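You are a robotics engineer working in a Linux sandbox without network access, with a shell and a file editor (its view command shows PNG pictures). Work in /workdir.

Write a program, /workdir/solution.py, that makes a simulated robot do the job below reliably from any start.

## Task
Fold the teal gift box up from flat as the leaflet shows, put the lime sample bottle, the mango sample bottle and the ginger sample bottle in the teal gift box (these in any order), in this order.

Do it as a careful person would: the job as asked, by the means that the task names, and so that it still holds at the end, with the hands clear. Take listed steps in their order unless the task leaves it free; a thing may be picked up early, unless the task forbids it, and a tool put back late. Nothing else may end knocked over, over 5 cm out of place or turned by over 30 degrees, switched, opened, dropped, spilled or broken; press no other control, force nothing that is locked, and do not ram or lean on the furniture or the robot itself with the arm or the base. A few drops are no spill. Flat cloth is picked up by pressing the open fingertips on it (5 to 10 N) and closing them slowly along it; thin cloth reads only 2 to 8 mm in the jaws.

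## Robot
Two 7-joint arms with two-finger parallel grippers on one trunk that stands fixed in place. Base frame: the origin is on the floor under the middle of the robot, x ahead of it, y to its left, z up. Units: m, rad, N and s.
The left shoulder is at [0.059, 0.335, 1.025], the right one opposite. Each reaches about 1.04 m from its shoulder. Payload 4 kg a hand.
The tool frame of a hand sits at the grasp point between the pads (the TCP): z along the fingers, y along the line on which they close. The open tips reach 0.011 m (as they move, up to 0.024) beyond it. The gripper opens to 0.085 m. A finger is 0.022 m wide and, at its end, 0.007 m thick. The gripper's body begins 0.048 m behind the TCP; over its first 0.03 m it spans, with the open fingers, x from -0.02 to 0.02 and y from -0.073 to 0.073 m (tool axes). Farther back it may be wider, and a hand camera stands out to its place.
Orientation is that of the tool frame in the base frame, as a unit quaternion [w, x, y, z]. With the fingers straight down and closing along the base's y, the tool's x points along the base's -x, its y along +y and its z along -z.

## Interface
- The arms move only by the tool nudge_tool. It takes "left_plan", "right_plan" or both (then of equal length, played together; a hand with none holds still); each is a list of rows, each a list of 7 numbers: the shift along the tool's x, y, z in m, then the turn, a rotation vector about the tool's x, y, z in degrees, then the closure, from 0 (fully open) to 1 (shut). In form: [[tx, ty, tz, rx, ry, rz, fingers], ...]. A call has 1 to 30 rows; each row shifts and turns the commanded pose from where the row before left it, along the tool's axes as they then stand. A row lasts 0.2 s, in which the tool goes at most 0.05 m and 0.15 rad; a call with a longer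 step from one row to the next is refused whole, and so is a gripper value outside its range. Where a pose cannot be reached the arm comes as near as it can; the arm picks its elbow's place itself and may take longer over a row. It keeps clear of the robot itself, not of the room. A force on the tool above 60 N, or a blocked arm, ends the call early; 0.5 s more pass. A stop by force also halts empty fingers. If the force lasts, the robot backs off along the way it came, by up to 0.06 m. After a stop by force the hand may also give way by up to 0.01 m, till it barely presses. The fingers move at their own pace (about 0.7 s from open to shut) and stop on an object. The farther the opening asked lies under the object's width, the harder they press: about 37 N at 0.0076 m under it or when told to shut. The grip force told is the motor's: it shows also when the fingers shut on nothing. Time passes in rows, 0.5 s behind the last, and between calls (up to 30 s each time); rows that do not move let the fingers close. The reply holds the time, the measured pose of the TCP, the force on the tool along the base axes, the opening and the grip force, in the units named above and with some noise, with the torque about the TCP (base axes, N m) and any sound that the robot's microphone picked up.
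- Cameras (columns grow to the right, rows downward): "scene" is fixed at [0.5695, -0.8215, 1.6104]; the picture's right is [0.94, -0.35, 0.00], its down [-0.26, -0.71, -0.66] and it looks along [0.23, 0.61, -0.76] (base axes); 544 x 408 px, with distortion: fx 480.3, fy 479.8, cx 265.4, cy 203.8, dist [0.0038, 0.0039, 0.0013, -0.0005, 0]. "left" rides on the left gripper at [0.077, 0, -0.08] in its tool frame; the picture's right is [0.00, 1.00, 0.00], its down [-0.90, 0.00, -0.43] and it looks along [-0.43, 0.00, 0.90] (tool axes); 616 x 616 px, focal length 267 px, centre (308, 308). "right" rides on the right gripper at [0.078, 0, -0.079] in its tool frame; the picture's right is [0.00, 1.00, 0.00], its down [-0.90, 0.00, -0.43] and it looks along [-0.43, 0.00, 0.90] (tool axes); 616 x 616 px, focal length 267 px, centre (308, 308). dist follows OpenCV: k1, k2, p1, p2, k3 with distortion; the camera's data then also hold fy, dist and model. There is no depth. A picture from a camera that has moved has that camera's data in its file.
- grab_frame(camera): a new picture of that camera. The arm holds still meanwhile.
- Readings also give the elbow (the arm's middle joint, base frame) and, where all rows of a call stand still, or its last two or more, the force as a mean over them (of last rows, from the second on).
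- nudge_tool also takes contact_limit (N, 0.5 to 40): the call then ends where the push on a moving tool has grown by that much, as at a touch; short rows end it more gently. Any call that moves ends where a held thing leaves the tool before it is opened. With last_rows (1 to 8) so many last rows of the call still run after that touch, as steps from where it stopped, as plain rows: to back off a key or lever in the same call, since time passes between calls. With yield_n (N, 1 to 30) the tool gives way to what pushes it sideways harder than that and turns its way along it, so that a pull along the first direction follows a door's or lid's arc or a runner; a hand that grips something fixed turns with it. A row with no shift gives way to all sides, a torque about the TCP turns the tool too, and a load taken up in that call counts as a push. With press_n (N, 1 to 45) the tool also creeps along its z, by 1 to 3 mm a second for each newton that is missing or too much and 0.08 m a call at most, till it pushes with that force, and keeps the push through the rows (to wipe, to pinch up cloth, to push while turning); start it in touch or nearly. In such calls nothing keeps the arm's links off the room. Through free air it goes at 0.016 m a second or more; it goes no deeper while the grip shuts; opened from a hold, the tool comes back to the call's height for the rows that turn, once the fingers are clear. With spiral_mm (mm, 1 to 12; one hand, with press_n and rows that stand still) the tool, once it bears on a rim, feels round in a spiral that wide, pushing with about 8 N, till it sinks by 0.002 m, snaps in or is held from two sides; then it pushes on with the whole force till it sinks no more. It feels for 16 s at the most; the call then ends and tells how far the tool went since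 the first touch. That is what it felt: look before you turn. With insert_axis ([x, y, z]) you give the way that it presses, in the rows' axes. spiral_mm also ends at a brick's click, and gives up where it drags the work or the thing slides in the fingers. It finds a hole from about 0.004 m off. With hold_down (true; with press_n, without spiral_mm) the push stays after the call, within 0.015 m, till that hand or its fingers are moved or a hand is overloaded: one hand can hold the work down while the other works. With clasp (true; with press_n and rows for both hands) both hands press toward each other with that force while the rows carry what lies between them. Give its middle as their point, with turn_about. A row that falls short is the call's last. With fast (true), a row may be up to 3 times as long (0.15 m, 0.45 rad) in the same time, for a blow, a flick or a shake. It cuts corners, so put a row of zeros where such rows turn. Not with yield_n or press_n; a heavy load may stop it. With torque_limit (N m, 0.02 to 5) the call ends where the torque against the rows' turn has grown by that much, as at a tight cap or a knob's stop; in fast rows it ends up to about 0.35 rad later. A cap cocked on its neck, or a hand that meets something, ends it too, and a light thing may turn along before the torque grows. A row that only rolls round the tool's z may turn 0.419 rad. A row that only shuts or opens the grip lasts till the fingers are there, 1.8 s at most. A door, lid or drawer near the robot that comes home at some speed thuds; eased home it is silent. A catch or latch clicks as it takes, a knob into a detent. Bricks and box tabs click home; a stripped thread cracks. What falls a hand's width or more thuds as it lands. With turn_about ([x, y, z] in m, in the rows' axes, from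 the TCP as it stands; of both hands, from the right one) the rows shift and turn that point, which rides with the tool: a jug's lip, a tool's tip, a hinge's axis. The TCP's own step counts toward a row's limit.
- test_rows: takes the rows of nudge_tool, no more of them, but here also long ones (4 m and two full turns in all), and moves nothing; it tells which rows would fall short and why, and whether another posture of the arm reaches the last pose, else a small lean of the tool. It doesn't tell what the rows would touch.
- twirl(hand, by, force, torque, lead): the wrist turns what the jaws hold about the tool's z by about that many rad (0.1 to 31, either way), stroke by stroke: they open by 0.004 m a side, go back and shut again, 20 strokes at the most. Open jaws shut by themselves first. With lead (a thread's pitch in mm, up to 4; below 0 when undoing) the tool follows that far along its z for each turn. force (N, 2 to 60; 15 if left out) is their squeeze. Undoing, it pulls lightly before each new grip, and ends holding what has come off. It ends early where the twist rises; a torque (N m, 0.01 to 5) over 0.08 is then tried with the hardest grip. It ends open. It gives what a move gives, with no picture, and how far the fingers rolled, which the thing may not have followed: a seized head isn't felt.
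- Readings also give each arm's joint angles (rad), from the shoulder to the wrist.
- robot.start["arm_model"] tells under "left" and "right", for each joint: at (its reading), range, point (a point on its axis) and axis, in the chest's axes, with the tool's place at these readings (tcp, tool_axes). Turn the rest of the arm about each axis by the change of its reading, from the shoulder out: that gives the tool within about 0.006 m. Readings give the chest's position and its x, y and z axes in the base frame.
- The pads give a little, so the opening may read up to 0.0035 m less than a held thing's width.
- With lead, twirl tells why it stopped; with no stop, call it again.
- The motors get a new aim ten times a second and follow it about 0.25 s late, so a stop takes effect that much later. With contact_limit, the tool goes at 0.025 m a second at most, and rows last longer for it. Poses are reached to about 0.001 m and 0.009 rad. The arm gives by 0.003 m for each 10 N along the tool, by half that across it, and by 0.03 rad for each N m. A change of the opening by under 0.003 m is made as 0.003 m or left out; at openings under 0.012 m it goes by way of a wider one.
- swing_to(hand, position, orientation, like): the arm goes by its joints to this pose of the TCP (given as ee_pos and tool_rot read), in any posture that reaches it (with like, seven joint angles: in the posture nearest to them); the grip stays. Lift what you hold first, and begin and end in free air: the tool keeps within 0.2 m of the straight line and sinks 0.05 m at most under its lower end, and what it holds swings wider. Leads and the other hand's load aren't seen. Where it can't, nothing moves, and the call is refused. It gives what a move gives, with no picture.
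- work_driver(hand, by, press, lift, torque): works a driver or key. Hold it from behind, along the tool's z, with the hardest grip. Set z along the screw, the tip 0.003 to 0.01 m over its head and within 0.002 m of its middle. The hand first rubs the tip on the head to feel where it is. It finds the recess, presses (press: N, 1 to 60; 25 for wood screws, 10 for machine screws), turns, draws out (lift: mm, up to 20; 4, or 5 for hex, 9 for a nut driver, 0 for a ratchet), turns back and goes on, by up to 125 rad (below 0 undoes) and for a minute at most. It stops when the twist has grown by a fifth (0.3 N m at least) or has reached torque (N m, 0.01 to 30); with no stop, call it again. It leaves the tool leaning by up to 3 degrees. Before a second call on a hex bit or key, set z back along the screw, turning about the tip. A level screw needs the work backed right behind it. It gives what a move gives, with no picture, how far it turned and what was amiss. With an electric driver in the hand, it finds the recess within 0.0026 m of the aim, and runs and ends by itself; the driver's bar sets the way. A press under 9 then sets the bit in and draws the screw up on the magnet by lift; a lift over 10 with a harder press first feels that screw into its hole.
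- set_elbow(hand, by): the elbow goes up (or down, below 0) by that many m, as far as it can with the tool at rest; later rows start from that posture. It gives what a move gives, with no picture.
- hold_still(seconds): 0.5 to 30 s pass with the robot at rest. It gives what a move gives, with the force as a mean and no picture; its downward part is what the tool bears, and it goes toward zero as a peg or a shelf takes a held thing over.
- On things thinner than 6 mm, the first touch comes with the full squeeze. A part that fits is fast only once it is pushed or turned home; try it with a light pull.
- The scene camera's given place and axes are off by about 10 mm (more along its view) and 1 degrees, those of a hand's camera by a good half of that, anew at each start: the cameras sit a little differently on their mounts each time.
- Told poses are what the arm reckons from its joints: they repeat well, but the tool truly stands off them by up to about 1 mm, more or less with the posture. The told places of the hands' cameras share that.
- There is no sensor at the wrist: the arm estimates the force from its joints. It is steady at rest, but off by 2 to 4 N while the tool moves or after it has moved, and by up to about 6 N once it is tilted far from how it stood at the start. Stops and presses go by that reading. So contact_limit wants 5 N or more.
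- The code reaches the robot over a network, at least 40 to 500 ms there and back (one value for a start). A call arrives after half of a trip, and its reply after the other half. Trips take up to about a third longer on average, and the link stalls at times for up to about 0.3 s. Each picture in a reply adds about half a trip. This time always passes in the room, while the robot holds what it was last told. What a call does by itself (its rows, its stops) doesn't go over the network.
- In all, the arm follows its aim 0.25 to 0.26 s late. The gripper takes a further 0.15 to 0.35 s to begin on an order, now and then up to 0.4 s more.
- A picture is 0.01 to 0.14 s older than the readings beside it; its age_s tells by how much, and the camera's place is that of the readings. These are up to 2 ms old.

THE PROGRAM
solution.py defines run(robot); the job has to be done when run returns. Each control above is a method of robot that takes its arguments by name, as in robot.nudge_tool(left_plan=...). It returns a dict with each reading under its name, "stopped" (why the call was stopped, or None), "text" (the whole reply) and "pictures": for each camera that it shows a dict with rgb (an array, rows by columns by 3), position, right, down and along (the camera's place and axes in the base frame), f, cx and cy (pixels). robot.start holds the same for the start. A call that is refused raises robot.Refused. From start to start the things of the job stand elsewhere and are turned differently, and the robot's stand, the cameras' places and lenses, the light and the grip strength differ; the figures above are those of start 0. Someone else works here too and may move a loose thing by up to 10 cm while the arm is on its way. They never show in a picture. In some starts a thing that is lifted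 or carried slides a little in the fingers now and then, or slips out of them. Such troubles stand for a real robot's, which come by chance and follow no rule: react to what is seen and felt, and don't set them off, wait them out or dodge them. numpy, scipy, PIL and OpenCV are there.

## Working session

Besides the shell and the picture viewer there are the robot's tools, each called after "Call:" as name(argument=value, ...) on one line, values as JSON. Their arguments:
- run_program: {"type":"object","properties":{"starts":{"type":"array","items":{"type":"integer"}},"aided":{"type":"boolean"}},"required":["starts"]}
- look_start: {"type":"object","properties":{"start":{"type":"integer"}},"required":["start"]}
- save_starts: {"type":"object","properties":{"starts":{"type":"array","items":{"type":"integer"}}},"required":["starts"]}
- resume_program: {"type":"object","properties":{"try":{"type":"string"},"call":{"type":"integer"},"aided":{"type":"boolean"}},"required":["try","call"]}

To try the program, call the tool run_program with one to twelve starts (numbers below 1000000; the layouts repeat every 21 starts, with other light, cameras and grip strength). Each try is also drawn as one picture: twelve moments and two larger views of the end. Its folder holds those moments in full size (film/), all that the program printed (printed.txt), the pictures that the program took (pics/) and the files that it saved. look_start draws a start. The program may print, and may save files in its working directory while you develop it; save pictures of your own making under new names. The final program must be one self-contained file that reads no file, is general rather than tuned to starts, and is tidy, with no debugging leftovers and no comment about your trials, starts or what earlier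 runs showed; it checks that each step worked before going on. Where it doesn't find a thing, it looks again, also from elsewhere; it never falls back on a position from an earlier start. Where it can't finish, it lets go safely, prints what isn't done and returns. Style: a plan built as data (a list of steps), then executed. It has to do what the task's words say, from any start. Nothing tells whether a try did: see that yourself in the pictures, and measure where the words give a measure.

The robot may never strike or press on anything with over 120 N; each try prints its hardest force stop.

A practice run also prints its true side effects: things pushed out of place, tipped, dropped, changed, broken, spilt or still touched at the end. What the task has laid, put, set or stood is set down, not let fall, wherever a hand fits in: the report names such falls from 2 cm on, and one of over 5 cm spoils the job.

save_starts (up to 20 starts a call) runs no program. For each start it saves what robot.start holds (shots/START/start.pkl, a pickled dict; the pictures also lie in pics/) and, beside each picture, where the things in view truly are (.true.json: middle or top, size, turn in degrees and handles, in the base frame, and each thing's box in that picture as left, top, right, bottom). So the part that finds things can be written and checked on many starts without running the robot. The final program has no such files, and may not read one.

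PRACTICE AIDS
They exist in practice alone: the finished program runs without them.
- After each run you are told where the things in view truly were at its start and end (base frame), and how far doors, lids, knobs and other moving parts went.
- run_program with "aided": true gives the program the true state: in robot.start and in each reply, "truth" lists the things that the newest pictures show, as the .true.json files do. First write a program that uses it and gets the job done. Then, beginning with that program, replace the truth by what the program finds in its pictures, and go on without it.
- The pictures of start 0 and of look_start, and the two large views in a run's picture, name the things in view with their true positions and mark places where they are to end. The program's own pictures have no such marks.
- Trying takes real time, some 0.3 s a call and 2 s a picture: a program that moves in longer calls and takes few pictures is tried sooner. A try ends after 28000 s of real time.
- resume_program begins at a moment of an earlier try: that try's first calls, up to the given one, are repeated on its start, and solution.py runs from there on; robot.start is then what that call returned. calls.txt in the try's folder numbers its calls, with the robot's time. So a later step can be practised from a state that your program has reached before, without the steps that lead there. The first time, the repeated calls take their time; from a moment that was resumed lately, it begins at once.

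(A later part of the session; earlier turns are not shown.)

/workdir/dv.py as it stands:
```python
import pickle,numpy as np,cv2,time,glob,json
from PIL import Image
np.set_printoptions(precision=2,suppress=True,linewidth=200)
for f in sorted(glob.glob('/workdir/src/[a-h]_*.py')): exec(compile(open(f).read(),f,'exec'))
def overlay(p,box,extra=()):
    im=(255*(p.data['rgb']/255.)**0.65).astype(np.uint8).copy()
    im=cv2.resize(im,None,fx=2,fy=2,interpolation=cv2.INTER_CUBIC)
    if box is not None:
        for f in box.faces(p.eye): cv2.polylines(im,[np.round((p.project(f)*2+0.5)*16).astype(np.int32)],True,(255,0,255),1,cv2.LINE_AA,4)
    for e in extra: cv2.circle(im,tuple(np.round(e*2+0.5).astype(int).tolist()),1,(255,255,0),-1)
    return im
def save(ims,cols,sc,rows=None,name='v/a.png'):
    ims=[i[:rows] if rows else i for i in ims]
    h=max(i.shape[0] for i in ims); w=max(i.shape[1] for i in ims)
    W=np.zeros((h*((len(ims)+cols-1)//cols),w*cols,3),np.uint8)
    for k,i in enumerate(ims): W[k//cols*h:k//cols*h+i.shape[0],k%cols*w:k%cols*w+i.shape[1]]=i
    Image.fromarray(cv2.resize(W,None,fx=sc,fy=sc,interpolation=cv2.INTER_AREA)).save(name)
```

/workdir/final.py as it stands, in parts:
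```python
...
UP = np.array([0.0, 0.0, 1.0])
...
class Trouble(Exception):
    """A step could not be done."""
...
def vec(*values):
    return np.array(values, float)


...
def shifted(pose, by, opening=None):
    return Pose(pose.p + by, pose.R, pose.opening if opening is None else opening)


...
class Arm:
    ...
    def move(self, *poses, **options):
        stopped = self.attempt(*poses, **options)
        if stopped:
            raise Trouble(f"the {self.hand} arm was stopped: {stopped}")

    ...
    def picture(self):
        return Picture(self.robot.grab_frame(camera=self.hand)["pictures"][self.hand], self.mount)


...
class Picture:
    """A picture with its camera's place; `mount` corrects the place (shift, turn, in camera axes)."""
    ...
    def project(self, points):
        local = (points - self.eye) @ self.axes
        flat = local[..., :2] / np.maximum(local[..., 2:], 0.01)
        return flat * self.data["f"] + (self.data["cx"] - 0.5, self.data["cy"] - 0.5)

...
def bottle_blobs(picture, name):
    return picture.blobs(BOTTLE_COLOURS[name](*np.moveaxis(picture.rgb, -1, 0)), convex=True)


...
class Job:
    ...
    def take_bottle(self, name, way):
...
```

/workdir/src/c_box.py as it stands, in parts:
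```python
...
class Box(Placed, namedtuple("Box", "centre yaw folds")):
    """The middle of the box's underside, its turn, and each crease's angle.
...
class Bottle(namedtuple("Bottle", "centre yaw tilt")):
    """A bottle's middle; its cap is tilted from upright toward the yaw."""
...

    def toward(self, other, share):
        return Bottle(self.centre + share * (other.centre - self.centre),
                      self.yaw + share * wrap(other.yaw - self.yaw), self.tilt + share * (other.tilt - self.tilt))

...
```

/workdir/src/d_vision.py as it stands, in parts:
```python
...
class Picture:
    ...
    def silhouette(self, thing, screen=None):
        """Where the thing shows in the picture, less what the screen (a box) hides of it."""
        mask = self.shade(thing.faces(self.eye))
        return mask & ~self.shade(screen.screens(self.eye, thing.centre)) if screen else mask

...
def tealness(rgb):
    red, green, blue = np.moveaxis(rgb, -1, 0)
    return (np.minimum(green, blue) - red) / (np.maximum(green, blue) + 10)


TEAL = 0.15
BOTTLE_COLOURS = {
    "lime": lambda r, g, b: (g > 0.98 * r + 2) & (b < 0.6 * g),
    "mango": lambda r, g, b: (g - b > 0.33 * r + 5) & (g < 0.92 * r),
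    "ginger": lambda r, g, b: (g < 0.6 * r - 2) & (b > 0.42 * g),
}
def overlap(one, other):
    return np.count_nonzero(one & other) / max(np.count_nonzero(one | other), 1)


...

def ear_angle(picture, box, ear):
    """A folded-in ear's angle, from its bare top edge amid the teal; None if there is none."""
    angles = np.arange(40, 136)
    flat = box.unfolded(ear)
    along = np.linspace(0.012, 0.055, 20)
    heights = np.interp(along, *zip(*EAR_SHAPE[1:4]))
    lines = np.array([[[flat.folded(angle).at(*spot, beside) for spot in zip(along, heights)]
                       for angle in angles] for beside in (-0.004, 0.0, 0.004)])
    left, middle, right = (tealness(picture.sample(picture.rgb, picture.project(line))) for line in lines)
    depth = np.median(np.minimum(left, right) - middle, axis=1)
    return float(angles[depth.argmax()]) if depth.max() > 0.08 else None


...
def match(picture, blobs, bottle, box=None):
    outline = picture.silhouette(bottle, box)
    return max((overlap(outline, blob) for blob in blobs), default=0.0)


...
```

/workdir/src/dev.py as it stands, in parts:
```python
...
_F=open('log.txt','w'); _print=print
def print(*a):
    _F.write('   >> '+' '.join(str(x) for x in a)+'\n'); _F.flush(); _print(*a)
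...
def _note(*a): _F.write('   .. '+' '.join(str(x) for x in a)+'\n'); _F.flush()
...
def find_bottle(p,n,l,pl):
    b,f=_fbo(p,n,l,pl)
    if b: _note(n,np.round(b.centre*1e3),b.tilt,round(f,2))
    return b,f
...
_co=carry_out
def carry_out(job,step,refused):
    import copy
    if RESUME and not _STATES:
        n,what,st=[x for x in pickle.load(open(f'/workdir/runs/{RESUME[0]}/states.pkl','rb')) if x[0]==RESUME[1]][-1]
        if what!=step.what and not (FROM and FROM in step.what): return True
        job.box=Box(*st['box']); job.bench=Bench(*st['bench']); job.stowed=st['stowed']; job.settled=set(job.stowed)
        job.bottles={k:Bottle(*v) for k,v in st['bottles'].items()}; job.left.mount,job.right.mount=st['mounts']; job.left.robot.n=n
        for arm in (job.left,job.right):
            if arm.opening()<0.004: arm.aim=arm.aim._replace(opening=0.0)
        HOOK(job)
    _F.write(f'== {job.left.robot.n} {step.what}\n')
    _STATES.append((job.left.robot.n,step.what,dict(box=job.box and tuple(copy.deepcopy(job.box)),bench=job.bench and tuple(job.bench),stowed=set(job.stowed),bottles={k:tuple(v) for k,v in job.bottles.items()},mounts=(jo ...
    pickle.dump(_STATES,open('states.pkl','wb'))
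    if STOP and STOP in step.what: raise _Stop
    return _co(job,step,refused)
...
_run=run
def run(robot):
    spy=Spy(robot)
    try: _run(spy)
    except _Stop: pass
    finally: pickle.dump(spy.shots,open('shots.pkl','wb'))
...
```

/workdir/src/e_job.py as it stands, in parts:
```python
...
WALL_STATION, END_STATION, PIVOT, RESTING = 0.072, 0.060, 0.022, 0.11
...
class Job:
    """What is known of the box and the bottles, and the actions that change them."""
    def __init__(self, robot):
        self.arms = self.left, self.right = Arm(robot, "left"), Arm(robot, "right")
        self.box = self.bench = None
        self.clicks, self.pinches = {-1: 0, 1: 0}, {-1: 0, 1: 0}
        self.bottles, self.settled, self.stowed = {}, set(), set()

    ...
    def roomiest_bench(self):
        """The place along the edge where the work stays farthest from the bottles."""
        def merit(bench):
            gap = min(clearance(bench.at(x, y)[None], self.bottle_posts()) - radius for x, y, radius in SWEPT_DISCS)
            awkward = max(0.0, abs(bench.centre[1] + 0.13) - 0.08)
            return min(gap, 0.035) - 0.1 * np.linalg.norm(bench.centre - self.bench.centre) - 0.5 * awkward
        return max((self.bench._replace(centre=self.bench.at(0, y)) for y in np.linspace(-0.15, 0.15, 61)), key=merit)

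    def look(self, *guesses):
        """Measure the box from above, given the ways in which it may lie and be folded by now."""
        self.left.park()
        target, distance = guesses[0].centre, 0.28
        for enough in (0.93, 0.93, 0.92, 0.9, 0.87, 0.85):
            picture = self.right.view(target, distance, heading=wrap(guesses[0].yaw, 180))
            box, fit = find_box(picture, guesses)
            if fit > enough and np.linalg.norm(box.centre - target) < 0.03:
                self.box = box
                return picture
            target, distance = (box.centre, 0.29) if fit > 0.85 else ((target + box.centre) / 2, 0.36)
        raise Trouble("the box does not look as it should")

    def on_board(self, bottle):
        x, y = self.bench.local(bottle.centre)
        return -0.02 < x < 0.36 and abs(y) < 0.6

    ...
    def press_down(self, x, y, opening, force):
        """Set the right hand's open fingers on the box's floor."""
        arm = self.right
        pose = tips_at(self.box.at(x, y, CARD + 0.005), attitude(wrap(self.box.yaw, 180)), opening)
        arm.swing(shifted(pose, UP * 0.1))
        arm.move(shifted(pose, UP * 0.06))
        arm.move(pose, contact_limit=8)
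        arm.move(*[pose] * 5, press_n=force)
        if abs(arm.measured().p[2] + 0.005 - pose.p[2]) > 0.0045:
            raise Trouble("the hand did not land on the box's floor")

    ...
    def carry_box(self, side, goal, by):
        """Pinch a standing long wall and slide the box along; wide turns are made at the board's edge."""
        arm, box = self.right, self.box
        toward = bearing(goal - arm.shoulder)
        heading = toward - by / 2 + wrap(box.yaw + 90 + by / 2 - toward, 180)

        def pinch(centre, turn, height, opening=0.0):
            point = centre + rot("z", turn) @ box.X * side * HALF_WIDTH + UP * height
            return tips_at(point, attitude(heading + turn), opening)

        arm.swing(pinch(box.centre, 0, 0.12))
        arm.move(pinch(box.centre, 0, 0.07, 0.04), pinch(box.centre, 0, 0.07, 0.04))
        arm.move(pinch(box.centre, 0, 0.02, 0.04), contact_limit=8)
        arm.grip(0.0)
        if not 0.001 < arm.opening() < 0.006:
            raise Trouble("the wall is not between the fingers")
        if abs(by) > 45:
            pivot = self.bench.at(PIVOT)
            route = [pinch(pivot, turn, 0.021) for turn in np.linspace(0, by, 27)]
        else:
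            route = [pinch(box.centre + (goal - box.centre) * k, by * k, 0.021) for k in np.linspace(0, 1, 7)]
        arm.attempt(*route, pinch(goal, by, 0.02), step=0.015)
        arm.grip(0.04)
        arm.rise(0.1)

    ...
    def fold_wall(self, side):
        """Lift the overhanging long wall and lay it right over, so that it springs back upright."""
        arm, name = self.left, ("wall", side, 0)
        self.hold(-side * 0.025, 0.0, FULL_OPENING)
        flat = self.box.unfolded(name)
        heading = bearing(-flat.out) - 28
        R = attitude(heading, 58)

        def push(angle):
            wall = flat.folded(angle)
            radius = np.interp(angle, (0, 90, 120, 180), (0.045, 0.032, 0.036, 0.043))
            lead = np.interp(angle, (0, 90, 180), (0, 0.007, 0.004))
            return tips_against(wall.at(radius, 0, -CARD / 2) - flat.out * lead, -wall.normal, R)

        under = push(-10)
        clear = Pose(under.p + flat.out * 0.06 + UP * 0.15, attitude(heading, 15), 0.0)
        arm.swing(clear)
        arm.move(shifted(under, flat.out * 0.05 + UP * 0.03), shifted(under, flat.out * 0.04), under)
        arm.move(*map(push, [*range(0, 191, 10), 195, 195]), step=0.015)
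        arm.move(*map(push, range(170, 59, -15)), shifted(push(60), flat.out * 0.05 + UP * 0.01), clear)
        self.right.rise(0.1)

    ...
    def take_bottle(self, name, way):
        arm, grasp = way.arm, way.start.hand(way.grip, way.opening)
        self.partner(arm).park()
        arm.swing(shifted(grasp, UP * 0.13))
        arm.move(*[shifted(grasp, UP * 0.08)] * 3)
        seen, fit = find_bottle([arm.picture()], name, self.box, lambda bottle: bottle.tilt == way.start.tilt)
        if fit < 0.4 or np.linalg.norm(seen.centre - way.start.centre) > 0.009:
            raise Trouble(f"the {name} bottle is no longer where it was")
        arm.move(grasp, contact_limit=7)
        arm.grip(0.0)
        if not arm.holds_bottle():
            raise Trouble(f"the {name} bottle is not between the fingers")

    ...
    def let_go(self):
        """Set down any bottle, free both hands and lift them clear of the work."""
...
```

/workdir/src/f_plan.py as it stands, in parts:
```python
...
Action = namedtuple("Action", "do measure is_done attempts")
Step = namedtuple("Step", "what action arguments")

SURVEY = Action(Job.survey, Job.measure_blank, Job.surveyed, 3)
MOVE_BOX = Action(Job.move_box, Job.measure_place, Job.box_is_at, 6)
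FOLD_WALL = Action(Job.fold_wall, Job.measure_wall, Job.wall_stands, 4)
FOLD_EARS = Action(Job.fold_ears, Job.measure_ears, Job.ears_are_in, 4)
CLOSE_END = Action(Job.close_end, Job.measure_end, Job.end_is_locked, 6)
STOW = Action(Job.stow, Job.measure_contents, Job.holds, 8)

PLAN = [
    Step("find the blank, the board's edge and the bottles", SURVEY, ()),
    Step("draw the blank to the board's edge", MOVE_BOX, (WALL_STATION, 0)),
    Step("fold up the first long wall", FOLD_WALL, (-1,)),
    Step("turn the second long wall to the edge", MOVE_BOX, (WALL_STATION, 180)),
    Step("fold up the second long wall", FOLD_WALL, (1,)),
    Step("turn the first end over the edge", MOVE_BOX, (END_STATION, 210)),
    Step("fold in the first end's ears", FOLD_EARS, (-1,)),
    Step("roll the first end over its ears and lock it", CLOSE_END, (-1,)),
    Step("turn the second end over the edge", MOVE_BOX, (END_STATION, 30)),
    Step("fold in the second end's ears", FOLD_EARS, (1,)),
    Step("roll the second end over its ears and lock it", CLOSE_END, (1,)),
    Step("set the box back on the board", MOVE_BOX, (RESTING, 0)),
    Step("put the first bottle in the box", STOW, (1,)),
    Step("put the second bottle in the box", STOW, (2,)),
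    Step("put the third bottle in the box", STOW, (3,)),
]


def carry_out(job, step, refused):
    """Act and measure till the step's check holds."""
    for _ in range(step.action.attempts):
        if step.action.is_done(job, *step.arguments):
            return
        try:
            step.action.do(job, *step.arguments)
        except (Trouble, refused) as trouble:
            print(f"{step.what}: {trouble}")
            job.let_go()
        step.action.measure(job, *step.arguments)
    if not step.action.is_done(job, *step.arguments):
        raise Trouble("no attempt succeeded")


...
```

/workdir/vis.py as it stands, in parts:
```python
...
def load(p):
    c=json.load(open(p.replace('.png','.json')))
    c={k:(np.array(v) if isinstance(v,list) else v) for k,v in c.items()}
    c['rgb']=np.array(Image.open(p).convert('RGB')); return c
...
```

View /workdir/v/a.png

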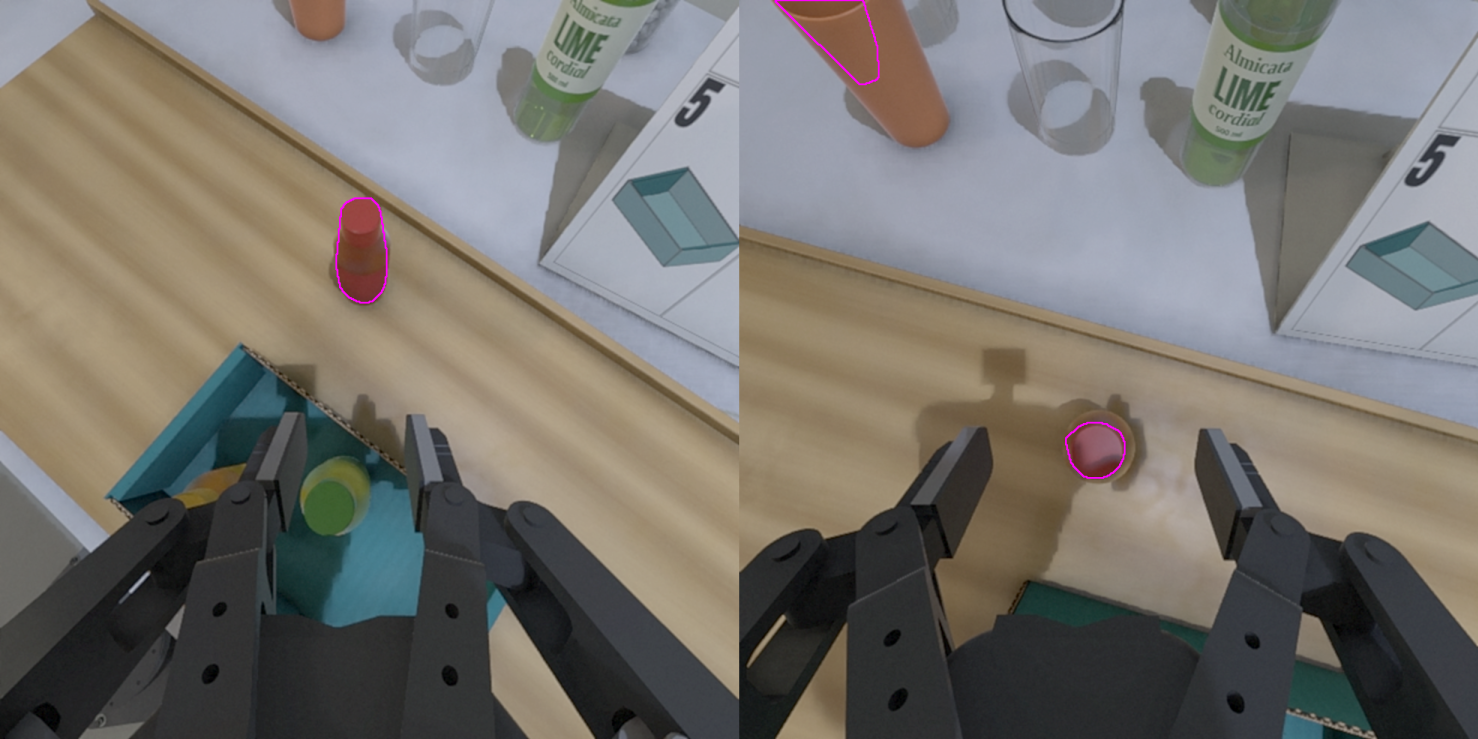

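Call:
resume_program(try="030_start14", call=48, aided=true)

```text
start 14: the program ran to its end; ended at 191 s after 27 calls; force stops 0; side effects: none; picture: runs/031_start14/film.png
truly, at the start (base frame, m): teal gift box middle [0.675, -0.165, 0.723], turned -90.0 degrees; lime sample bottle middle [0.738, 0.211, 0.768], turned -76.0 degrees; teal gift box inside top [0.679, -0.165, 0.725], turned -90.0 degrees; mango sample bottle middle [0.736, 0.122, 0.768], turned -81.0 degrees; ginger sample bottle middle [0.779, -0.41, 0.768], turned -58.0 degrees; teal gift box right front ear middle [0.591, -0.302, 0.723], turned to 0.0 degrees (shut 90.0, open 0.0); teal gift box left inner wall middle [0.675, 0.026, 0.723], turned to 0.0 degrees (shut 90.0, open 0.0); teal gift box left front ear middle [0.591, -0.028, 0.723], turned to 0.0 degrees (shut 90.0, open 0.0); teal gift box front wall middle [0.589, -0.165, 0.723], turned to 0.0 degrees (shut 90.0, open 0.0); teal gift box left wall top middle [0.675, 0.0, 0.723], turned to 0.0 degrees (shut 90.0, open 0.0); teal gift box right outer wall middle [0.675, -0.303, 0.723], turned to 0.0 degrees (shut 90.0, open 0.0); teal gift box right wall top middle [0.675, -0.33, 0.723], turned to 0.0 degrees (shut 90.0, open 0.0); teal gift box left outer wall middle [0.675, -0.028, 0.723], turned to 0.0 degrees (shut 90.0, open 0.0); teal gift box right inner wall middle [0.675, -0.357, 0.723], turned to 0.0 degrees (shut 90.0, open 0.0); teal gift box left back ear middle [0.759, -0.028, 0.723], turned to 0.0 degrees (shut 90.0, open 0.0); teal gift box right back ear middle [0.759, -0.302, 0.723], turned to 0.0 degrees (shut 90.0, open 0.0)
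truly, at the end (base frame, m): teal gift box middle [0.627, -0.16, 0.723], turned -90.0 degrees; lime sample bottle middle [0.738, 0.211, 0.768], turned -76.0 degrees; teal gift box inside top [0.631, -0.16, 0.725], turned -90.0 degrees; mango sample bottle middle [0.736, 0.122, 0.768], turned -81.0 degrees; ginger sample bottle middle [0.779, -0.41, 0.768], turned -58.0 degrees; teal gift box front wall middle [0.566, -0.16, 0.748], turned to 90.8 degrees (shut 90.0, open 0.0); teal gift box left front ear middle [0.549, -0.03, 0.747], turned to -40.0 degrees (shut 90.0, open 0.0); teal gift box right front ear middle [0.549, -0.291, 0.747], turned to -40.0 degrees (shut 90.0, open 0.0); teal gift box back wall middle [0.713, -0.16, 0.724], turned to 0.1 degrees (shut 90.0, open 0.0); teal gift box left outer wall middle [0.627, -0.023, 0.724], turned to 0.3 degrees (shut 90.0, open 0.0); teal gift box right outer wall middle [0.627, -0.298, 0.724], turned to 0.2 degrees (shut 90.0, open 0.0); bamboo board middle [0.73, -0.165, 0.722], turned -90.0 degrees; teal gift box left wall top middle [0.627, 0.004, 0.724], turned to 0.0 degrees (shut 90.0, open 0.0); teal gift box right wall top middle [0.627, -0.325, 0.724], turned to 0.0 degrees (shut 90.0, open 0.0); teal gift box left back ear middle [0.711, -0.024, 0.724], turned to 0.1 degrees (shut 90.0, open 0.0); teal gift box right back ear middle [0.711, -0.297, 0.724], turned to 0.1 degrees (shut 90.0, open 0.0)
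truly, parts that move: teal gift box right front ear turns from 90 (shut) to 0 (open) degrees: 0 at the start, -78.9 to 0 on the way, -40 at the end; teal gift box left inner wall turns from 90 (shut) to 0 (open) degrees: 0 at the start, 0 to 0 on the way, 0 at the end; teal gift box left front ear turns from 90 (shut) to 0 (open) degrees: 0 at the start, -78.9 to 0 on the way, -40 at the end; teal gift box front wall turns from 90 (shut) to 0 (open) degrees: 0 at the start, 0 to 161.4 on the way, 90.8 at the end; teal gift box left wall top turns from 90 (shut) to 0 (open) degrees: 0 at the start, 0 to 0 on the way, 0 at the end; teal gift box right outer wall turns from 90 (shut) to 0 (open) degrees: 0 at the start, 0 to 0.2 on the way, 0.2 at the end; teal gift box right wall top turns from 90 (shut) to 0 (open) degrees: 0 at the start, 0 to 0 on the way, 0 at the end; teal gift box left outer wall turns from 90 (shut) to 0 (open) degrees: 0 at the start, 0 to 0.3 on the way, 0.3 at the end
```

```bash
cd /workdir && ./lg 200
```

```text
14:49:58
runs/031_start14
== 48 fold up the first long wall
[49] 147 press_down:748 sw R(650,-159,841) F(-1,0,-1) w85.2 q(0.3 0.9 -0.0 1.1 0.0 1.1 -0.3)  | (625,-160,723,y0,t0) rT=-0 lT=-0 l(738,211,768,t0) m(736,122,768,t0) g(779,-410,768,t0)
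[50] 148 press_down:749 nu R(651,-160,801) F(-1,1,1) w85.2  | 
[51] 151 press_down:750 nu R(650,-159,741) F(-1,1,1) w85.2  | 
[52] 153 press_down:751 nu R(651,-158,736) F(-12,-2,30) w85.6  | (626,-160,723,y0,t0)
[53] 155 hold:760 nu R(651,-158,736) F(-3,-0,28) w85.6  | 
[54] 159 fold_wall:1309 sw L(444,-149,869) F(1,1,0) w85.2 q(1.0 0.7 0.1 1.4 0.1 0.8 -0.5)  | 
[55] 162 fold_wall:1310 nu L(503,-149,718) F(1,2,-2) w0.0  | F=1
[56] 164 fold_wall:1311 nu L(519,-148,759) F(-4,5,-8) w0.0  | F=57
[57] 165 fold_wall:1313 nu L(525,-149,763) F(-6,4,-8) w0.0  | F=68
   .. 70 L [-6.  4. -8.] R [-3. -1. 30.] [ 651.6 -158.4  735.7] err [-2.   0.9 -1.8]
[58] 166 fold_wall:1313 nu L(533,-149,766) F(-6,3,-6) w0.0  | F=80
   .. 80 L [-6.  3. -6.] R [-3. -1. 29.] [ 651.6 -158.5  735.7] err [-2.3  0.8 -1.2]
[59] 167 fold_wall:1313 nu L(541,-150,769) F(-6,3,-3) w0.0  | F=92
   .. 90 L [-6.  3. -3.] R [-3. -1. 30.] [ 651.7 -158.5  735.7] err [-1.7  0.2  0.3]
[60] 168 fold_wall:1313 nu L(548,-150,771) F(-4,4,-1) w0.0  | F=101
   .. 100 L [-4.  4. -1.] R [-2. -1. 29.] [ 651.9 -158.4  735.6] err [-2.3 -0.5  0.2]
[61] 169 fold_wall:1313 nu L(557,-150,774) F(-4,4,-0) w0.0  | F=111
   .. 110 L [-4.  4. -0.] R [-3. -1. 29.] [ 651.9 -158.4  735.6] err [-1.  -0.6  2.5]
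[62] 170 fold_wall:1313 nu L(564,-150,772) F(-4,3,0) w0.0  | F=119
   .. 120 L [-4.  3.  0.] R [-2. -1. 29.] [ 652.  -158.4  735.6] err [-2.3 -0.7  2.4]
[63] 171 fold_wall:1313 nu L(568,-151,771) F(-7,4,0) w0.0  | F=126
   .. 130 L [-7.  4.  0.] R [-2. -1. 29.] [ 652.  -158.4  735.6] err [-2.7 -1.3  2.5]
[64] 172 fold_wall:1313 nu L(573,-152,770) F(-8,4,2) w0.0  | F=134 rfe=-0 lfe=-0
   .. 140 L [-8.  4.  2.] R [-2. -0. 29.] [ 652.1 -158.4  735.6] err [-2.3 -1.8  3.5]
[65] 173 fold_wall:1313 nu L(575,-152,769) F(-14,5,6) w0.0  | (627,-160,723,y0,t0) F=138 rfe=-5 lfe=-5
   .. 150 L [-14.   5.   6.] R [-1. -0. 29.] [ 652.2 -158.4  735.6] err [-5.5 -1.9  5. ]
[66] 174 fold_wall:1313 nu L(581,-153,768) F(-14,5,10) w0.0  | (629,-160,723,y0,t0) F=142 rfe=-16 lfe=-16 rT=0 lT=0
   .. 160 L [-14.   5.  10.] R [-0.  0. 27.] [ 652.6 -158.4  735.4] err [-4.4 -2.9  8.6]
[67] 175 fold_wall:1313 nu L(583,-153,766) F(-17,7,14) w0.0  | F=147 rfe=-27 lfe=-27
   .. 170 L [-17.   7.  14.] R [-0.  0. 28.] [ 653.  -158.7  735.4] err [-6.4 -2.9 11.8]
[68] 176 fold_wall:1313 nu L(586,-153,761) F(-15,8,15) w0.0  | F=156 rfe=-60 lfe=-60
   .. 180 L [-15.   8.  15.] R [ 0. -0. 30.] [ 653.7 -158.8  735.5] err [-6.3 -3.2 13.6]
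[69] 177 fold_wall:1313 nu L(589,-154,758) F(-16,8,21) w0.0  | (630,-160,723,y0,t0) F=161 rfe=-78 lfe=-78
   .. 190 L [-16.   8.  21.] R [ 1. -0. 29.] [ 653.8 -158.8  735.5] err [-5.1 -4.1 17.4]
[70] 178 fold_wall:1313 nu L(589,-154,758) F(-18,9,25) w0.0  | rfe=-79 lfe=-79
   .. 195 L [-18.   9.  25.] R [ 1. -0. 29.] [ 653.9 -158.8  735.5] err [-5.2 -4.1 20.4]
[71] 183 fold_wall:1317 nu L(443,-149,868) F(1,3,-1) w0.0  | F=91 rfe=-40 lfe=-40
[72] 184 fold_wall:1318 nu R(647,-160,812) F(-1,2,0) w85.2  | (627,-160,723,y0,t0)
[73] 189 look:706 sw L(439,315,994) F(1,1,-0) w0.0 q(0.1 0.2 0.0 1.8 -0.0 1.1 -0.0)  | 
[74] 190 look:709 sw R(583,-159,920) F(1,2,0) w85.2 q(0.3 0.7 -0.0 1.3 0.0 1.2 -0.3)  | 
[75] pic right look:709 | 
   .. box [ 627.3 -159.9  722.1] 0.1 fit 0.986 w-=92 e--=-42 e-+=-42
== 75 turn the second long wall to the edge
```

```bash
cd /workdir && cat > t9.py <<'E'
exec(open('dv.py').read())
import sys
best=[]
for r in ('030_start8','030_start0','030_start7'):
    S=pickle.load(open(f'runs/{r}/shots.pkl','rb'))
    for n,c,p,T in S[3:16]:
        if c=='scene': continue
        P=Picture(p); u=P.project(vec(1.02,-0.35,0.85))
        print(r,n,c,np.round(u))
E
python3 t9.py | head -45; ls v | head -30
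```

```text
030_start8 3 left [ 314. -142.]
030_start8 5 left [ 12. 223.]
030_start8 7 left [615. 198.]
030_start8 9 left [ 287. -275.]
030_start8 12 right [-375. -656.]
030_start8 14 right [491. 464.]
030_start8 16 right [ 815. -217.]
030_start8 18 right [ 2322. -1221.]
030_start8 21 left [ 426. -221.]
030_start8 23 left [761. -92.]
030_start8 26 right [ 6750. -8664.]
030_start8 36 right [ 4275. -9952.]
030_start8 38 right [ 5515. -9637.]
030_start0 3 left [ 317. -146.]
030_start0 5 left [ 39. 259.]
030_start0 7 left [623. 158.]
030_start0 9 left [ 233. -260.]
030_start0 12 right [-279. -314.]
030_start0 14 right [527. 427.]
030_start0 16 right [ 720. -275.]
030_start0 18 right [ 2789. -2333.]
030_start0 21 left [ 365. -214.]
030_start0 23 left [ 684. -115.]
030_start0 26 right [175. -83.]
030_start0 28 right [390. -99.]
030_start0 30 right [ 5288. -8846.]
030_start7 3 left [ 315. -141.]
030_start7 5 left [ -6. 214.]
030_start7 7 left [622. 211.]
030_start7 9 left [ 305. -316.]
030_start7 12 right [-400. -682.]
030_start7 14 right [494. 465.]
030_start7 16 right [ 826. -232.]
030_start7 18 right [ 2630. -1454.]
030_start7 21 left [ 424. -222.]
030_start7 23 left [762. -97.]
030_start7 26 right [ 6687. -8845.]
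030_start7 36 right [  6699. -10136.]
030_start7 50 right [  6783. -10026.]
a.png
b.png
c.png
```

View /workdir/start0/pics/000_scene.png

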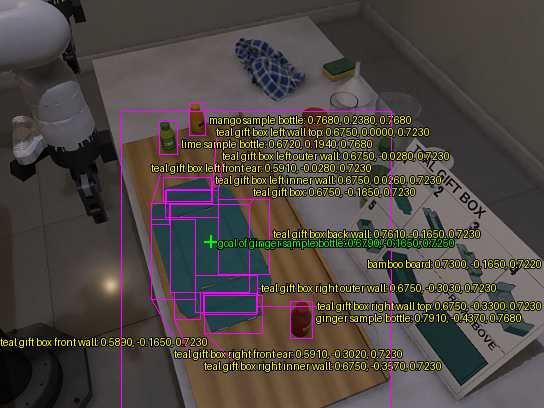

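```bash
cd /workdir && cat > t9.py <<'E'
exec(open('dv.py').read())
S=pickle.load(open('runs/030_start8/shots.pkl','rb'))
ims=[]
for n,c,p,T in S:
    if n==14 or (n==0 and c=='scene'):
        im=(255*(p['rgb']/255.)**0.6).astype(np.uint8)
        ims.append(cv2.resize(im,None,fx=2,fy=2,interpolation=cv2.INTER_CUBIC))
save(ims,2,0.65)
E
python3 t9.py
```

```text
(no output)
```

View /workdir/v/a.png

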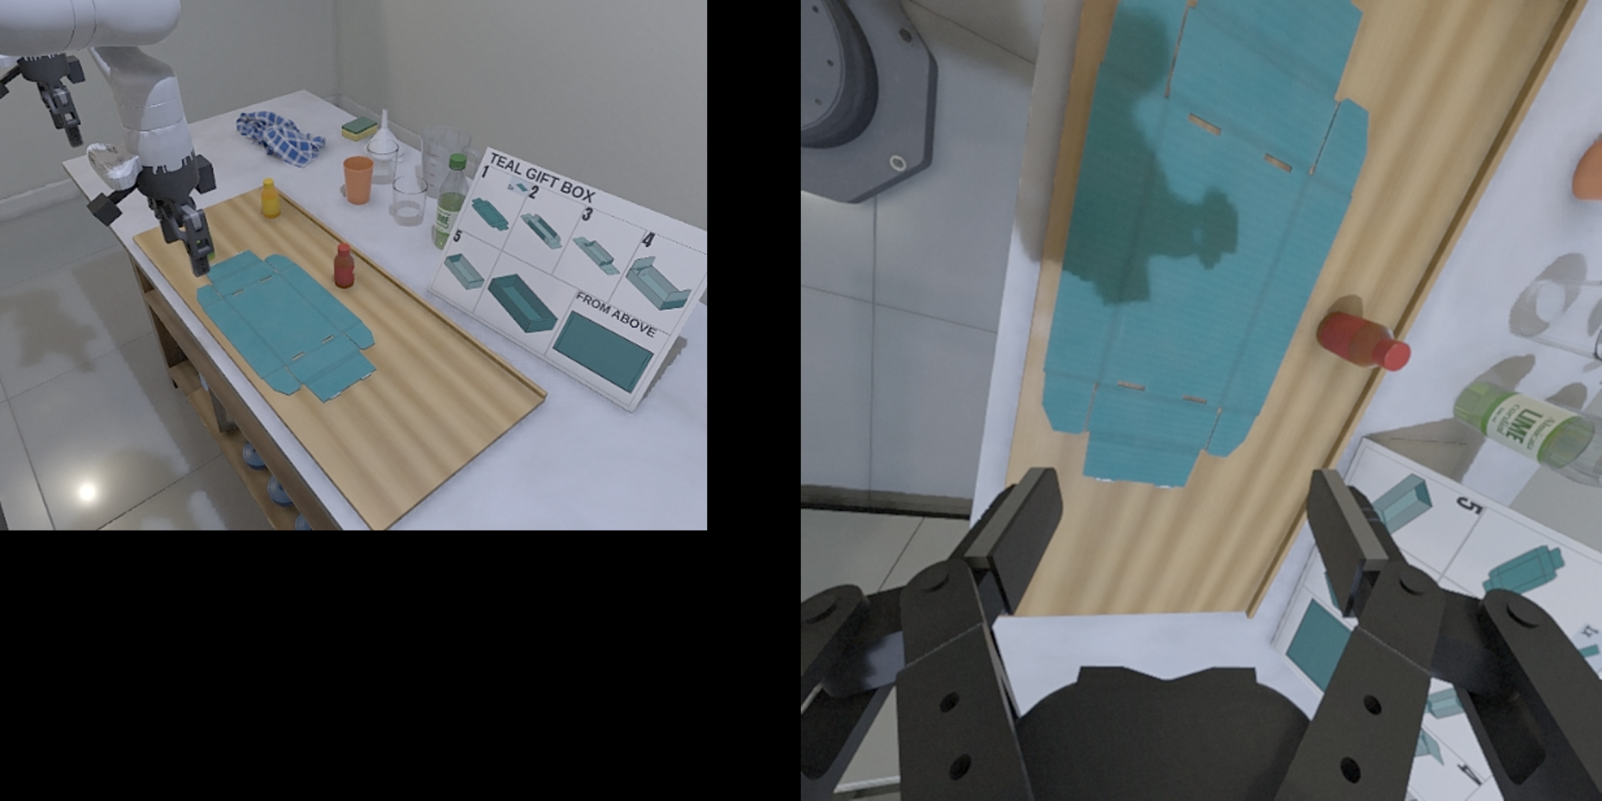

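```bash
cd /workdir && python3 - <<'E'
import re
def sub(f,a,b,c=1):
    s=open(f).read(); assert s.count(a)>=1,(f,a); open(f,'w').write(s.replace(a,b,c))
J='src/e_job.py'; P='src/f_plan.py'; V='src/d_vision.py'; D='src/dev.py'
sub(J,'''        arm.move(*map(push, [*range(0, 191, 10), 195, 195]), step=0.015)''',
'''        arm.move(*map(push, range(0, 121, 10)), step=0.015)
        arm.move(*map(push, np.linspace(123, 195, 25)))''')
sub(J,'''        """Lift the overhanging long wall and lay it right over, so that it springs back upright."""''',
'''        """Lift the overhanging long wall and lay it right over, so that it springs back upright.

        The last part goes slowly, since there the wall's ears come to bear on the end flaps.
        """''')
sub(J,'''        seen, fit = find_bottle([arm.picture()], name, self.box, lambda bottle: bottle.tilt == way.start.tilt)
        if fit < 0.4 or np.linalg.norm(seen.centre - way.start.centre) > 0.009:
            raise Trouble(f"the {name} bottle is no longer where it was")
''','''        _, fit = find_bottle([arm.picture()], name, self.box, lambda seen: seen.is_near(way.start, 0.009))
        self.confirm(f"{name} bottle", fit > 0.35)
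''')
sub('src/c_box.py','''    def toward(self, other, share):''','''    def is_near(self, other, distance):
        return self.tilt == other.tilt and np.linalg.norm(self.centre - other.centre) < distance

    def toward(self, other, share):''')
sub(J,'''        arm.move(shifted(pose, UP * 0.06))
        arm.move(pose, contact_limit=8)''','''        arm.move(shifted(pose, UP * 0.06))
        self.confirm("box", close_fit(arm.picture(), self.box) > 0.88)
        arm.move(pose, contact_limit=8)''')
sub(J,'''        arm.move(pinch(box.centre, 0, 0.07, 0.04), pinch(box.centre, 0, 0.07, 0.04))
''','''        arm.move(*[pinch(box.centre, 0, 0.07, 0.04)] * 2)
        self.confirm("box", close_fit(arm.picture(), box) > 0.88)
''')
sub(J,'''                self.box = box
                return picture
''','''                self.box = box
                self.follow_bottles(picture)
                return picture
''')
sub(J,'''    def on_board(self, bottle):''','''    def follow_bottles(self, picture):
        """Note any bottle that has been put elsewhere, and keep the work clear of it."""
        for name in set(self.bottles) - self.stowed:
            known = self.bottles[name]
            seen, fit = find_bottle([picture], name, self.box, lambda seen: seen.is_near(known, 0.13))
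            if fit > 0.75 and not seen.is_near(known, 0.025) and self.on_board(seen):
                self.bottles[name] = seen
                self.bench = self.roomiest_bench()

    def confirm(self, thing, in_place):
        """Break off if a last look before the touch misses the thing; it is then measured anew."""
        self.doubted = None if in_place or self.doubted == thing else thing
        if self.doubted:
            raise Trouble(f"the {thing} is no longer where it was")

    def on_board(self, bottle):''')
sub(J,"self.box = self.bench = None","self.box = self.bench = self.doubted = None")
sub(V,'''def ear_angle(picture''','''def close_fit(picture, box):
    """How well the box, as known, fits the part of a close picture that the fingers leave free."""
    free = np.zeros(picture.rgb.shape[:2], np.uint8)
    free[:FINGERTIP_ROW] = 1
    blobs = picture.blobs((tealness(picture.rgb) > TEAL) & free)
    return overlap(picture.silhouette(box) & free, blobs[0]) if blobs else 0.0


def ear_angle(picture''')
sub(V,"TEAL = 0.15\n","TEAL = 0.15\nFINGERTIP_ROW = 310\n")
s=open(P).read()
a=s.index('PLAN = ['); b=s.index('def run(robot)')
s=s[:a]+'''PLAN = [
    Step("find the blank, the board's edge and the bottles", SURVEY, (), None),
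    Step("fold up the first long wall", FOLD_WALL, (-1,), (WALL_STATION, 0)),
    Step("fold up the second long wall", FOLD_WALL, (1,), (WALL_STATION, 180)),
    Step("fold in the first two ears", FOLD_EARS, (1,), (END_STATION, 30)),
    Step("fold in the other two ears", FOLD_EARS, (-1,), (END_STATION, 210)),
    Step("roll the first end over its ears and lock it", CLOSE_END, (-1,), (END_STATION, 210)),
    Step("roll the second end over its ears and lock it", CLOSE_END, (1,), (END_STATION, 30)),
    Step("set the box back on the board", MOVE_BOX, (RESTING, 0), None),
    Step("put the first bottle in the box", STOW, (1,), None),
    Step("put the second bottle in the box", STOW, (2,), None),
    Step("put the third bottle in the box", STOW, (3,), None),
]


def carry_out(job, step, refused):
    """Act and measure till the step's check holds; each attempt begins with the box at its station."""
    for _ in range(step.action.attempts):
        if step.action.is_done(job, *step.arguments):
            return
        if step.station:
            carry_out(job, Step("bring the box into place", MOVE_BOX, step.station, None), refused)
        try:
            step.action.do(job, *step.arguments)
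        except (Trouble, refused) as trouble:
            print(f"{step.what}: {trouble}")
            job.let_go()
        step.action.measure(job, *step.arguments)
    if not step.action.is_done(job, *step.arguments):
        raise Trouble(f"no attempt to {step.what} succeeded")


'''+s[b:]
s=s.replace('Step = namedtuple("Step", "what action arguments")','''
# A station is the box's distance from the board's front edge and its turn against that edge.
Step = namedtuple("Step", "what action arguments station")''')
open(P,'w').write(s)
sub(D,'''    import copy
''','''    import copy
    if 'into place' in step.what:
        _F.write(f'-- {job.left.robot.n} place {step.arguments}\\n'); return _co(job,step,refused)
''')
open(D,'a').write('''_cf=close_fit
def close_fit(p,b):
    f=_cf(p,b); _note('close',round(f,3)); return f
_fol=Job.follow_bottles
def _follow(self,p):
    global find_bottle
    old=dict(self.bottles); keep=find_bottle; find_bottle=_fbo
    try: _fol(self,p)
    finally: find_bottle=keep
    for k in old:
        if old[k] is not self.bottles[k]: print('FOLLOW',k,np.round(old[k].centre*1e3),np.round(self.bottles[k].centre*1e3))
Job.follow_bottles=_follow
''')
E
./mk; cat > t9.py <<'E'
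exec(open('dv.py').read())
import re
# follow_bottles false alarms and confirm fits on saved runs
for r in sorted(glob.glob('runs/030_*')+glob.glob('runs/029_*')):
    S=pickle.load(open(r+'/shots.pkl','rb')); st=pickle.load(open(r+'/states.pkl','rb')); L=open(r+'/log.txt').read()
    looks={int(x) for x in re.findall(r'\[(\d+)\] pic right look',L)}; takes={int(x) for x in re.findall(r'\[(\d+)\] pic \w+ take_bottle',L)}
    mounts=st[-1][2]['mounts']; out=[]; t0=time.time(); conf=[]
    for n,c,p,T in S:
        if n not in looks|takes: continue
        P=Picture(p,mounts[c=='right']); s=[x for x in st if x[0]>=n] or [st[-1]]; s=s[0][2]
        if not s['box']: continue
        box=Box(*s['box'])
        for name in BOTTLE_COLOURS:
            t=T[name+' sample bottle']; known=Bottle(vec(*t['centre'][:2],0.766),0,0.)
            if n in looks:
                seen,fit=find_bottle([P],name,box,lambda s:s.is_near(known,0.13))
                if seen and not seen.is_near(known,0.012) and fit>0.55: out.append((n,name,round(fit,2),int(1e3*np.linalg.norm(seen.centre-known.centre))))
            elif np.linalg.norm((P.eye-known.centre)[:2])<0.05:
                seen,fit=find_bottle([P],name,box,lambda s:s.is_near(known,0.009)); conf.append((name[0],round(fit,2)))
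    print(r,out,conf[:4],round((time.time()-t0)/len(looks),2))
E
python3 t9.py
```

```text
1341 solution.py
runs/029_start1 [] [('m', np.float64(0.88))] 0.03
runs/029_start2 [] [('l', np.float64(0.7)), ('m', np.float64(0.72)), ('g', np.float64(0.74))] 0.06
runs/029_start4 [] [('l', np.float64(0.81)), ('m', np.float64(0.77)), ('g', np.float64(0.44))] 0.07
runs/029_start6 [] [('m', np.float64(0.85))] 0.04
runs/030_start0 [] [('l', np.float64(0.83)), ('m', np.float64(0.8)), ('g', np.float64(0.57))] 0.05
runs/030_start14 [] [] 0.04
runs/030_start2 [] [('l', np.float64(0.71)), ('m', np.float64(0.73)), ('g', np.float64(0.77))] 0.05
runs/030_start7 [] [('m', np.float64(0.84)), ('l', np.float64(0.75)), ('g', np.float64(0.57))] 0.05
runs/030_start8 [] [('l', np.float64(0.78)), ('m', np.float64(0.83)), ('g', np.float64(0.66)), ('g', np.float64(0.66))] 0.07
runs/030_start9 [] [('m', np.float64(0.82)), ('l', np.float64(0.8)), ('g', 0.0), ('g', 0.0)] 0.04
```

```bash
cd /workdir && cat > t9.py <<'E'
exec(open('dv.py').read())
import re
ims=[]
for r in ('030_start9','029_start4','030_start0','030_start7'):
    S=pickle.load(open(f'runs/{r}/shots.pkl','rb')); L=open(f'runs/{r}/log.txt').read()
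    n0=int(re.findall(r'\[(\d+)\] pic \w+ take_bottle.*\n   .. ginger',L)[0])
    for n,c,p,T in S:
        if n==n0:
            P=Picture(p); im=overlay(P,None)
            for b in bottle_blobs(P,'ginger'):
                cs=cv2.findContours(b,cv2.RETR_EXTERNAL,cv2.CHAIN_APPROX_SIMPLE)[0]
                cv2.polylines(im,[c*2 for c in cs],True,(255,0,255),1)
            ims.append(im[600:900,450:780])
            u=P.project(vec(*T['ginger sample bottle']['centre'][:2],0.813)).astype(int); print(r,P.rgb[u[1],u[0]],P.rgb[u[1],u[0]-17],P.rgb[u[1],u[0]-25],'board',P.rgb[u[1]-50,u[0]])
save(ims,4,1)
E
python3 t9.py
```

```text
030_start9 [108.65  71.32  90.61] [101.88  61.05  75.62] [58.07 34.85 17.49] board [93.97 82.23 73.09]
029_start4 [110.9   70.75  86.1 ] [103.86  59.72  72.18] [65.84 29.54 17.68] board [84.28 86.6  96.49]
030_start0 [133.35  86.99 102.31] [54.88 25.43  9.92] [65.79 52.52 39.24] board [116.25  98.67  85.  ]
030_start7 [85.82 49.12 58.26] [49.65 24.29 16.64] [49.53 32.15 16.92] board [71.49 60.1  50.92]
```

View /workdir/v/a.png

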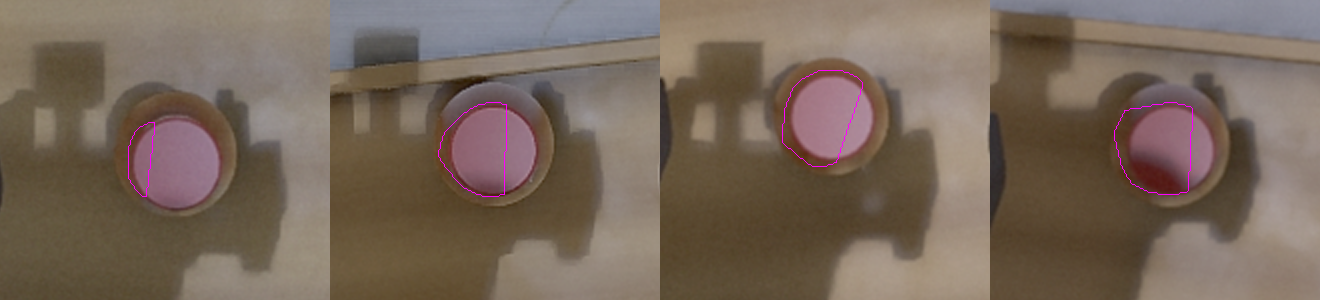

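```bash
cd /workdir && python3 - <<'E'
f='src/d_vision.py'; s=open(f).read()
s=s.replace('''(g < 0.6 * r - 2) & (b > 0.42 * g),''','''(g < 0.6 * r - 2) & (b > 0.42 * g) | (g < 0.82 * r - 2) & (b > g + 2),''')
open(f,'w').write(s)
E
cat > t8.py <<'E'
exec(open('dv.py').read())
import re,sys
R={k:[] for k in BOTTLE_COLOURS}
for r in sorted(glob.glob('runs/03[0-9]_*')+glob.glob('runs/02[89]_*')):
    try: S=pickle.load(open(r+'/shots.pkl','rb')); st=pickle.load(open(r+'/states.pkl','rb')); L=open(r+'/log.txt').read()
    except Exception: continue
    kind={int(a):b for a,b in re.findall(r'\[(\d+)\] pic \w+ (\w+)',L)}
    mounts=st[-1][2]['mounts']
    for n,c,p,T in S:
        if kind.get(n) not in('take_bottle','spot_bottles'): continue
        P=Picture(p,mounts[c=='right'])
        for name in BOTTLE_COLOURS:
            t=T.get(name+' sample bottle')
            if not t or t['centre'][2]>0.7695 or t['tilt']>5: continue
            known=Bottle(vec(*t['centre'][:2],0.766),0,0.); u=P.project(known.centre)
            top=np.linalg.norm((P.eye-known.centre)[:2])<0.05
            if not(50<u[0]<566 and 60<u[1]<(320 if not top else 420)): continue
            R[name].append((top,match(P,bottle_blobs(P,name),known),r[5:],n))
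for k,v in R.items():
    for top in(0,1):
        x=sorted((round(a[1],2),a[2],a[3]) for a in v if a[0]==top); print(k,top,len(x),'med',x[len(x)//2][0],x[:4])
E
python3 t8.py
```

```text
lime 0 44 med 0.87 [(np.float64(0.64), '030_start8', 21), (np.float64(0.74), '030_start7', 21), (np.float64(0.76), '030_start9', 21), (np.float64(0.77), '030_start9', 208)]
lime 1 7 med 0.74 [(np.float64(0.69), '030_start2', 199), (np.float64(0.7), '029_start2', 52), (np.float64(0.7), '030_start9', 229), (np.float64(0.74), '030_start7', 210)]
mango 0 48 med 0.9 [(np.float64(0.74), '029_start4', 42), (np.float64(0.77), '030_start7', 21), (np.float64(0.78), '029_start4', 23), (np.float64(0.8), '029_start4', 44)]
mango 1 9 med 0.78 [(np.float64(0.7), '030_start2', 217), (np.float64(0.71), '029_start2', 72), (np.float64(0.74), '029_start4', 67), (np.float64(0.75), '030_start9', 211)]
ginger 0 74 med 0.88 [(np.float64(0.83), '030_start8', 292), (np.float64(0.84), '030_start2', 237), (np.float64(0.84), '030_start9', 288), (np.float64(0.85), '030_start8', 254)]
ginger 1 21 med 0.65 [(np.float64(0.63), '029_start4', 86), (np.float64(0.63), '030_start9', 246), (np.float64(0.63), '030_start9', 315), (np.float64(0.64), '030_start8', 268)]
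```

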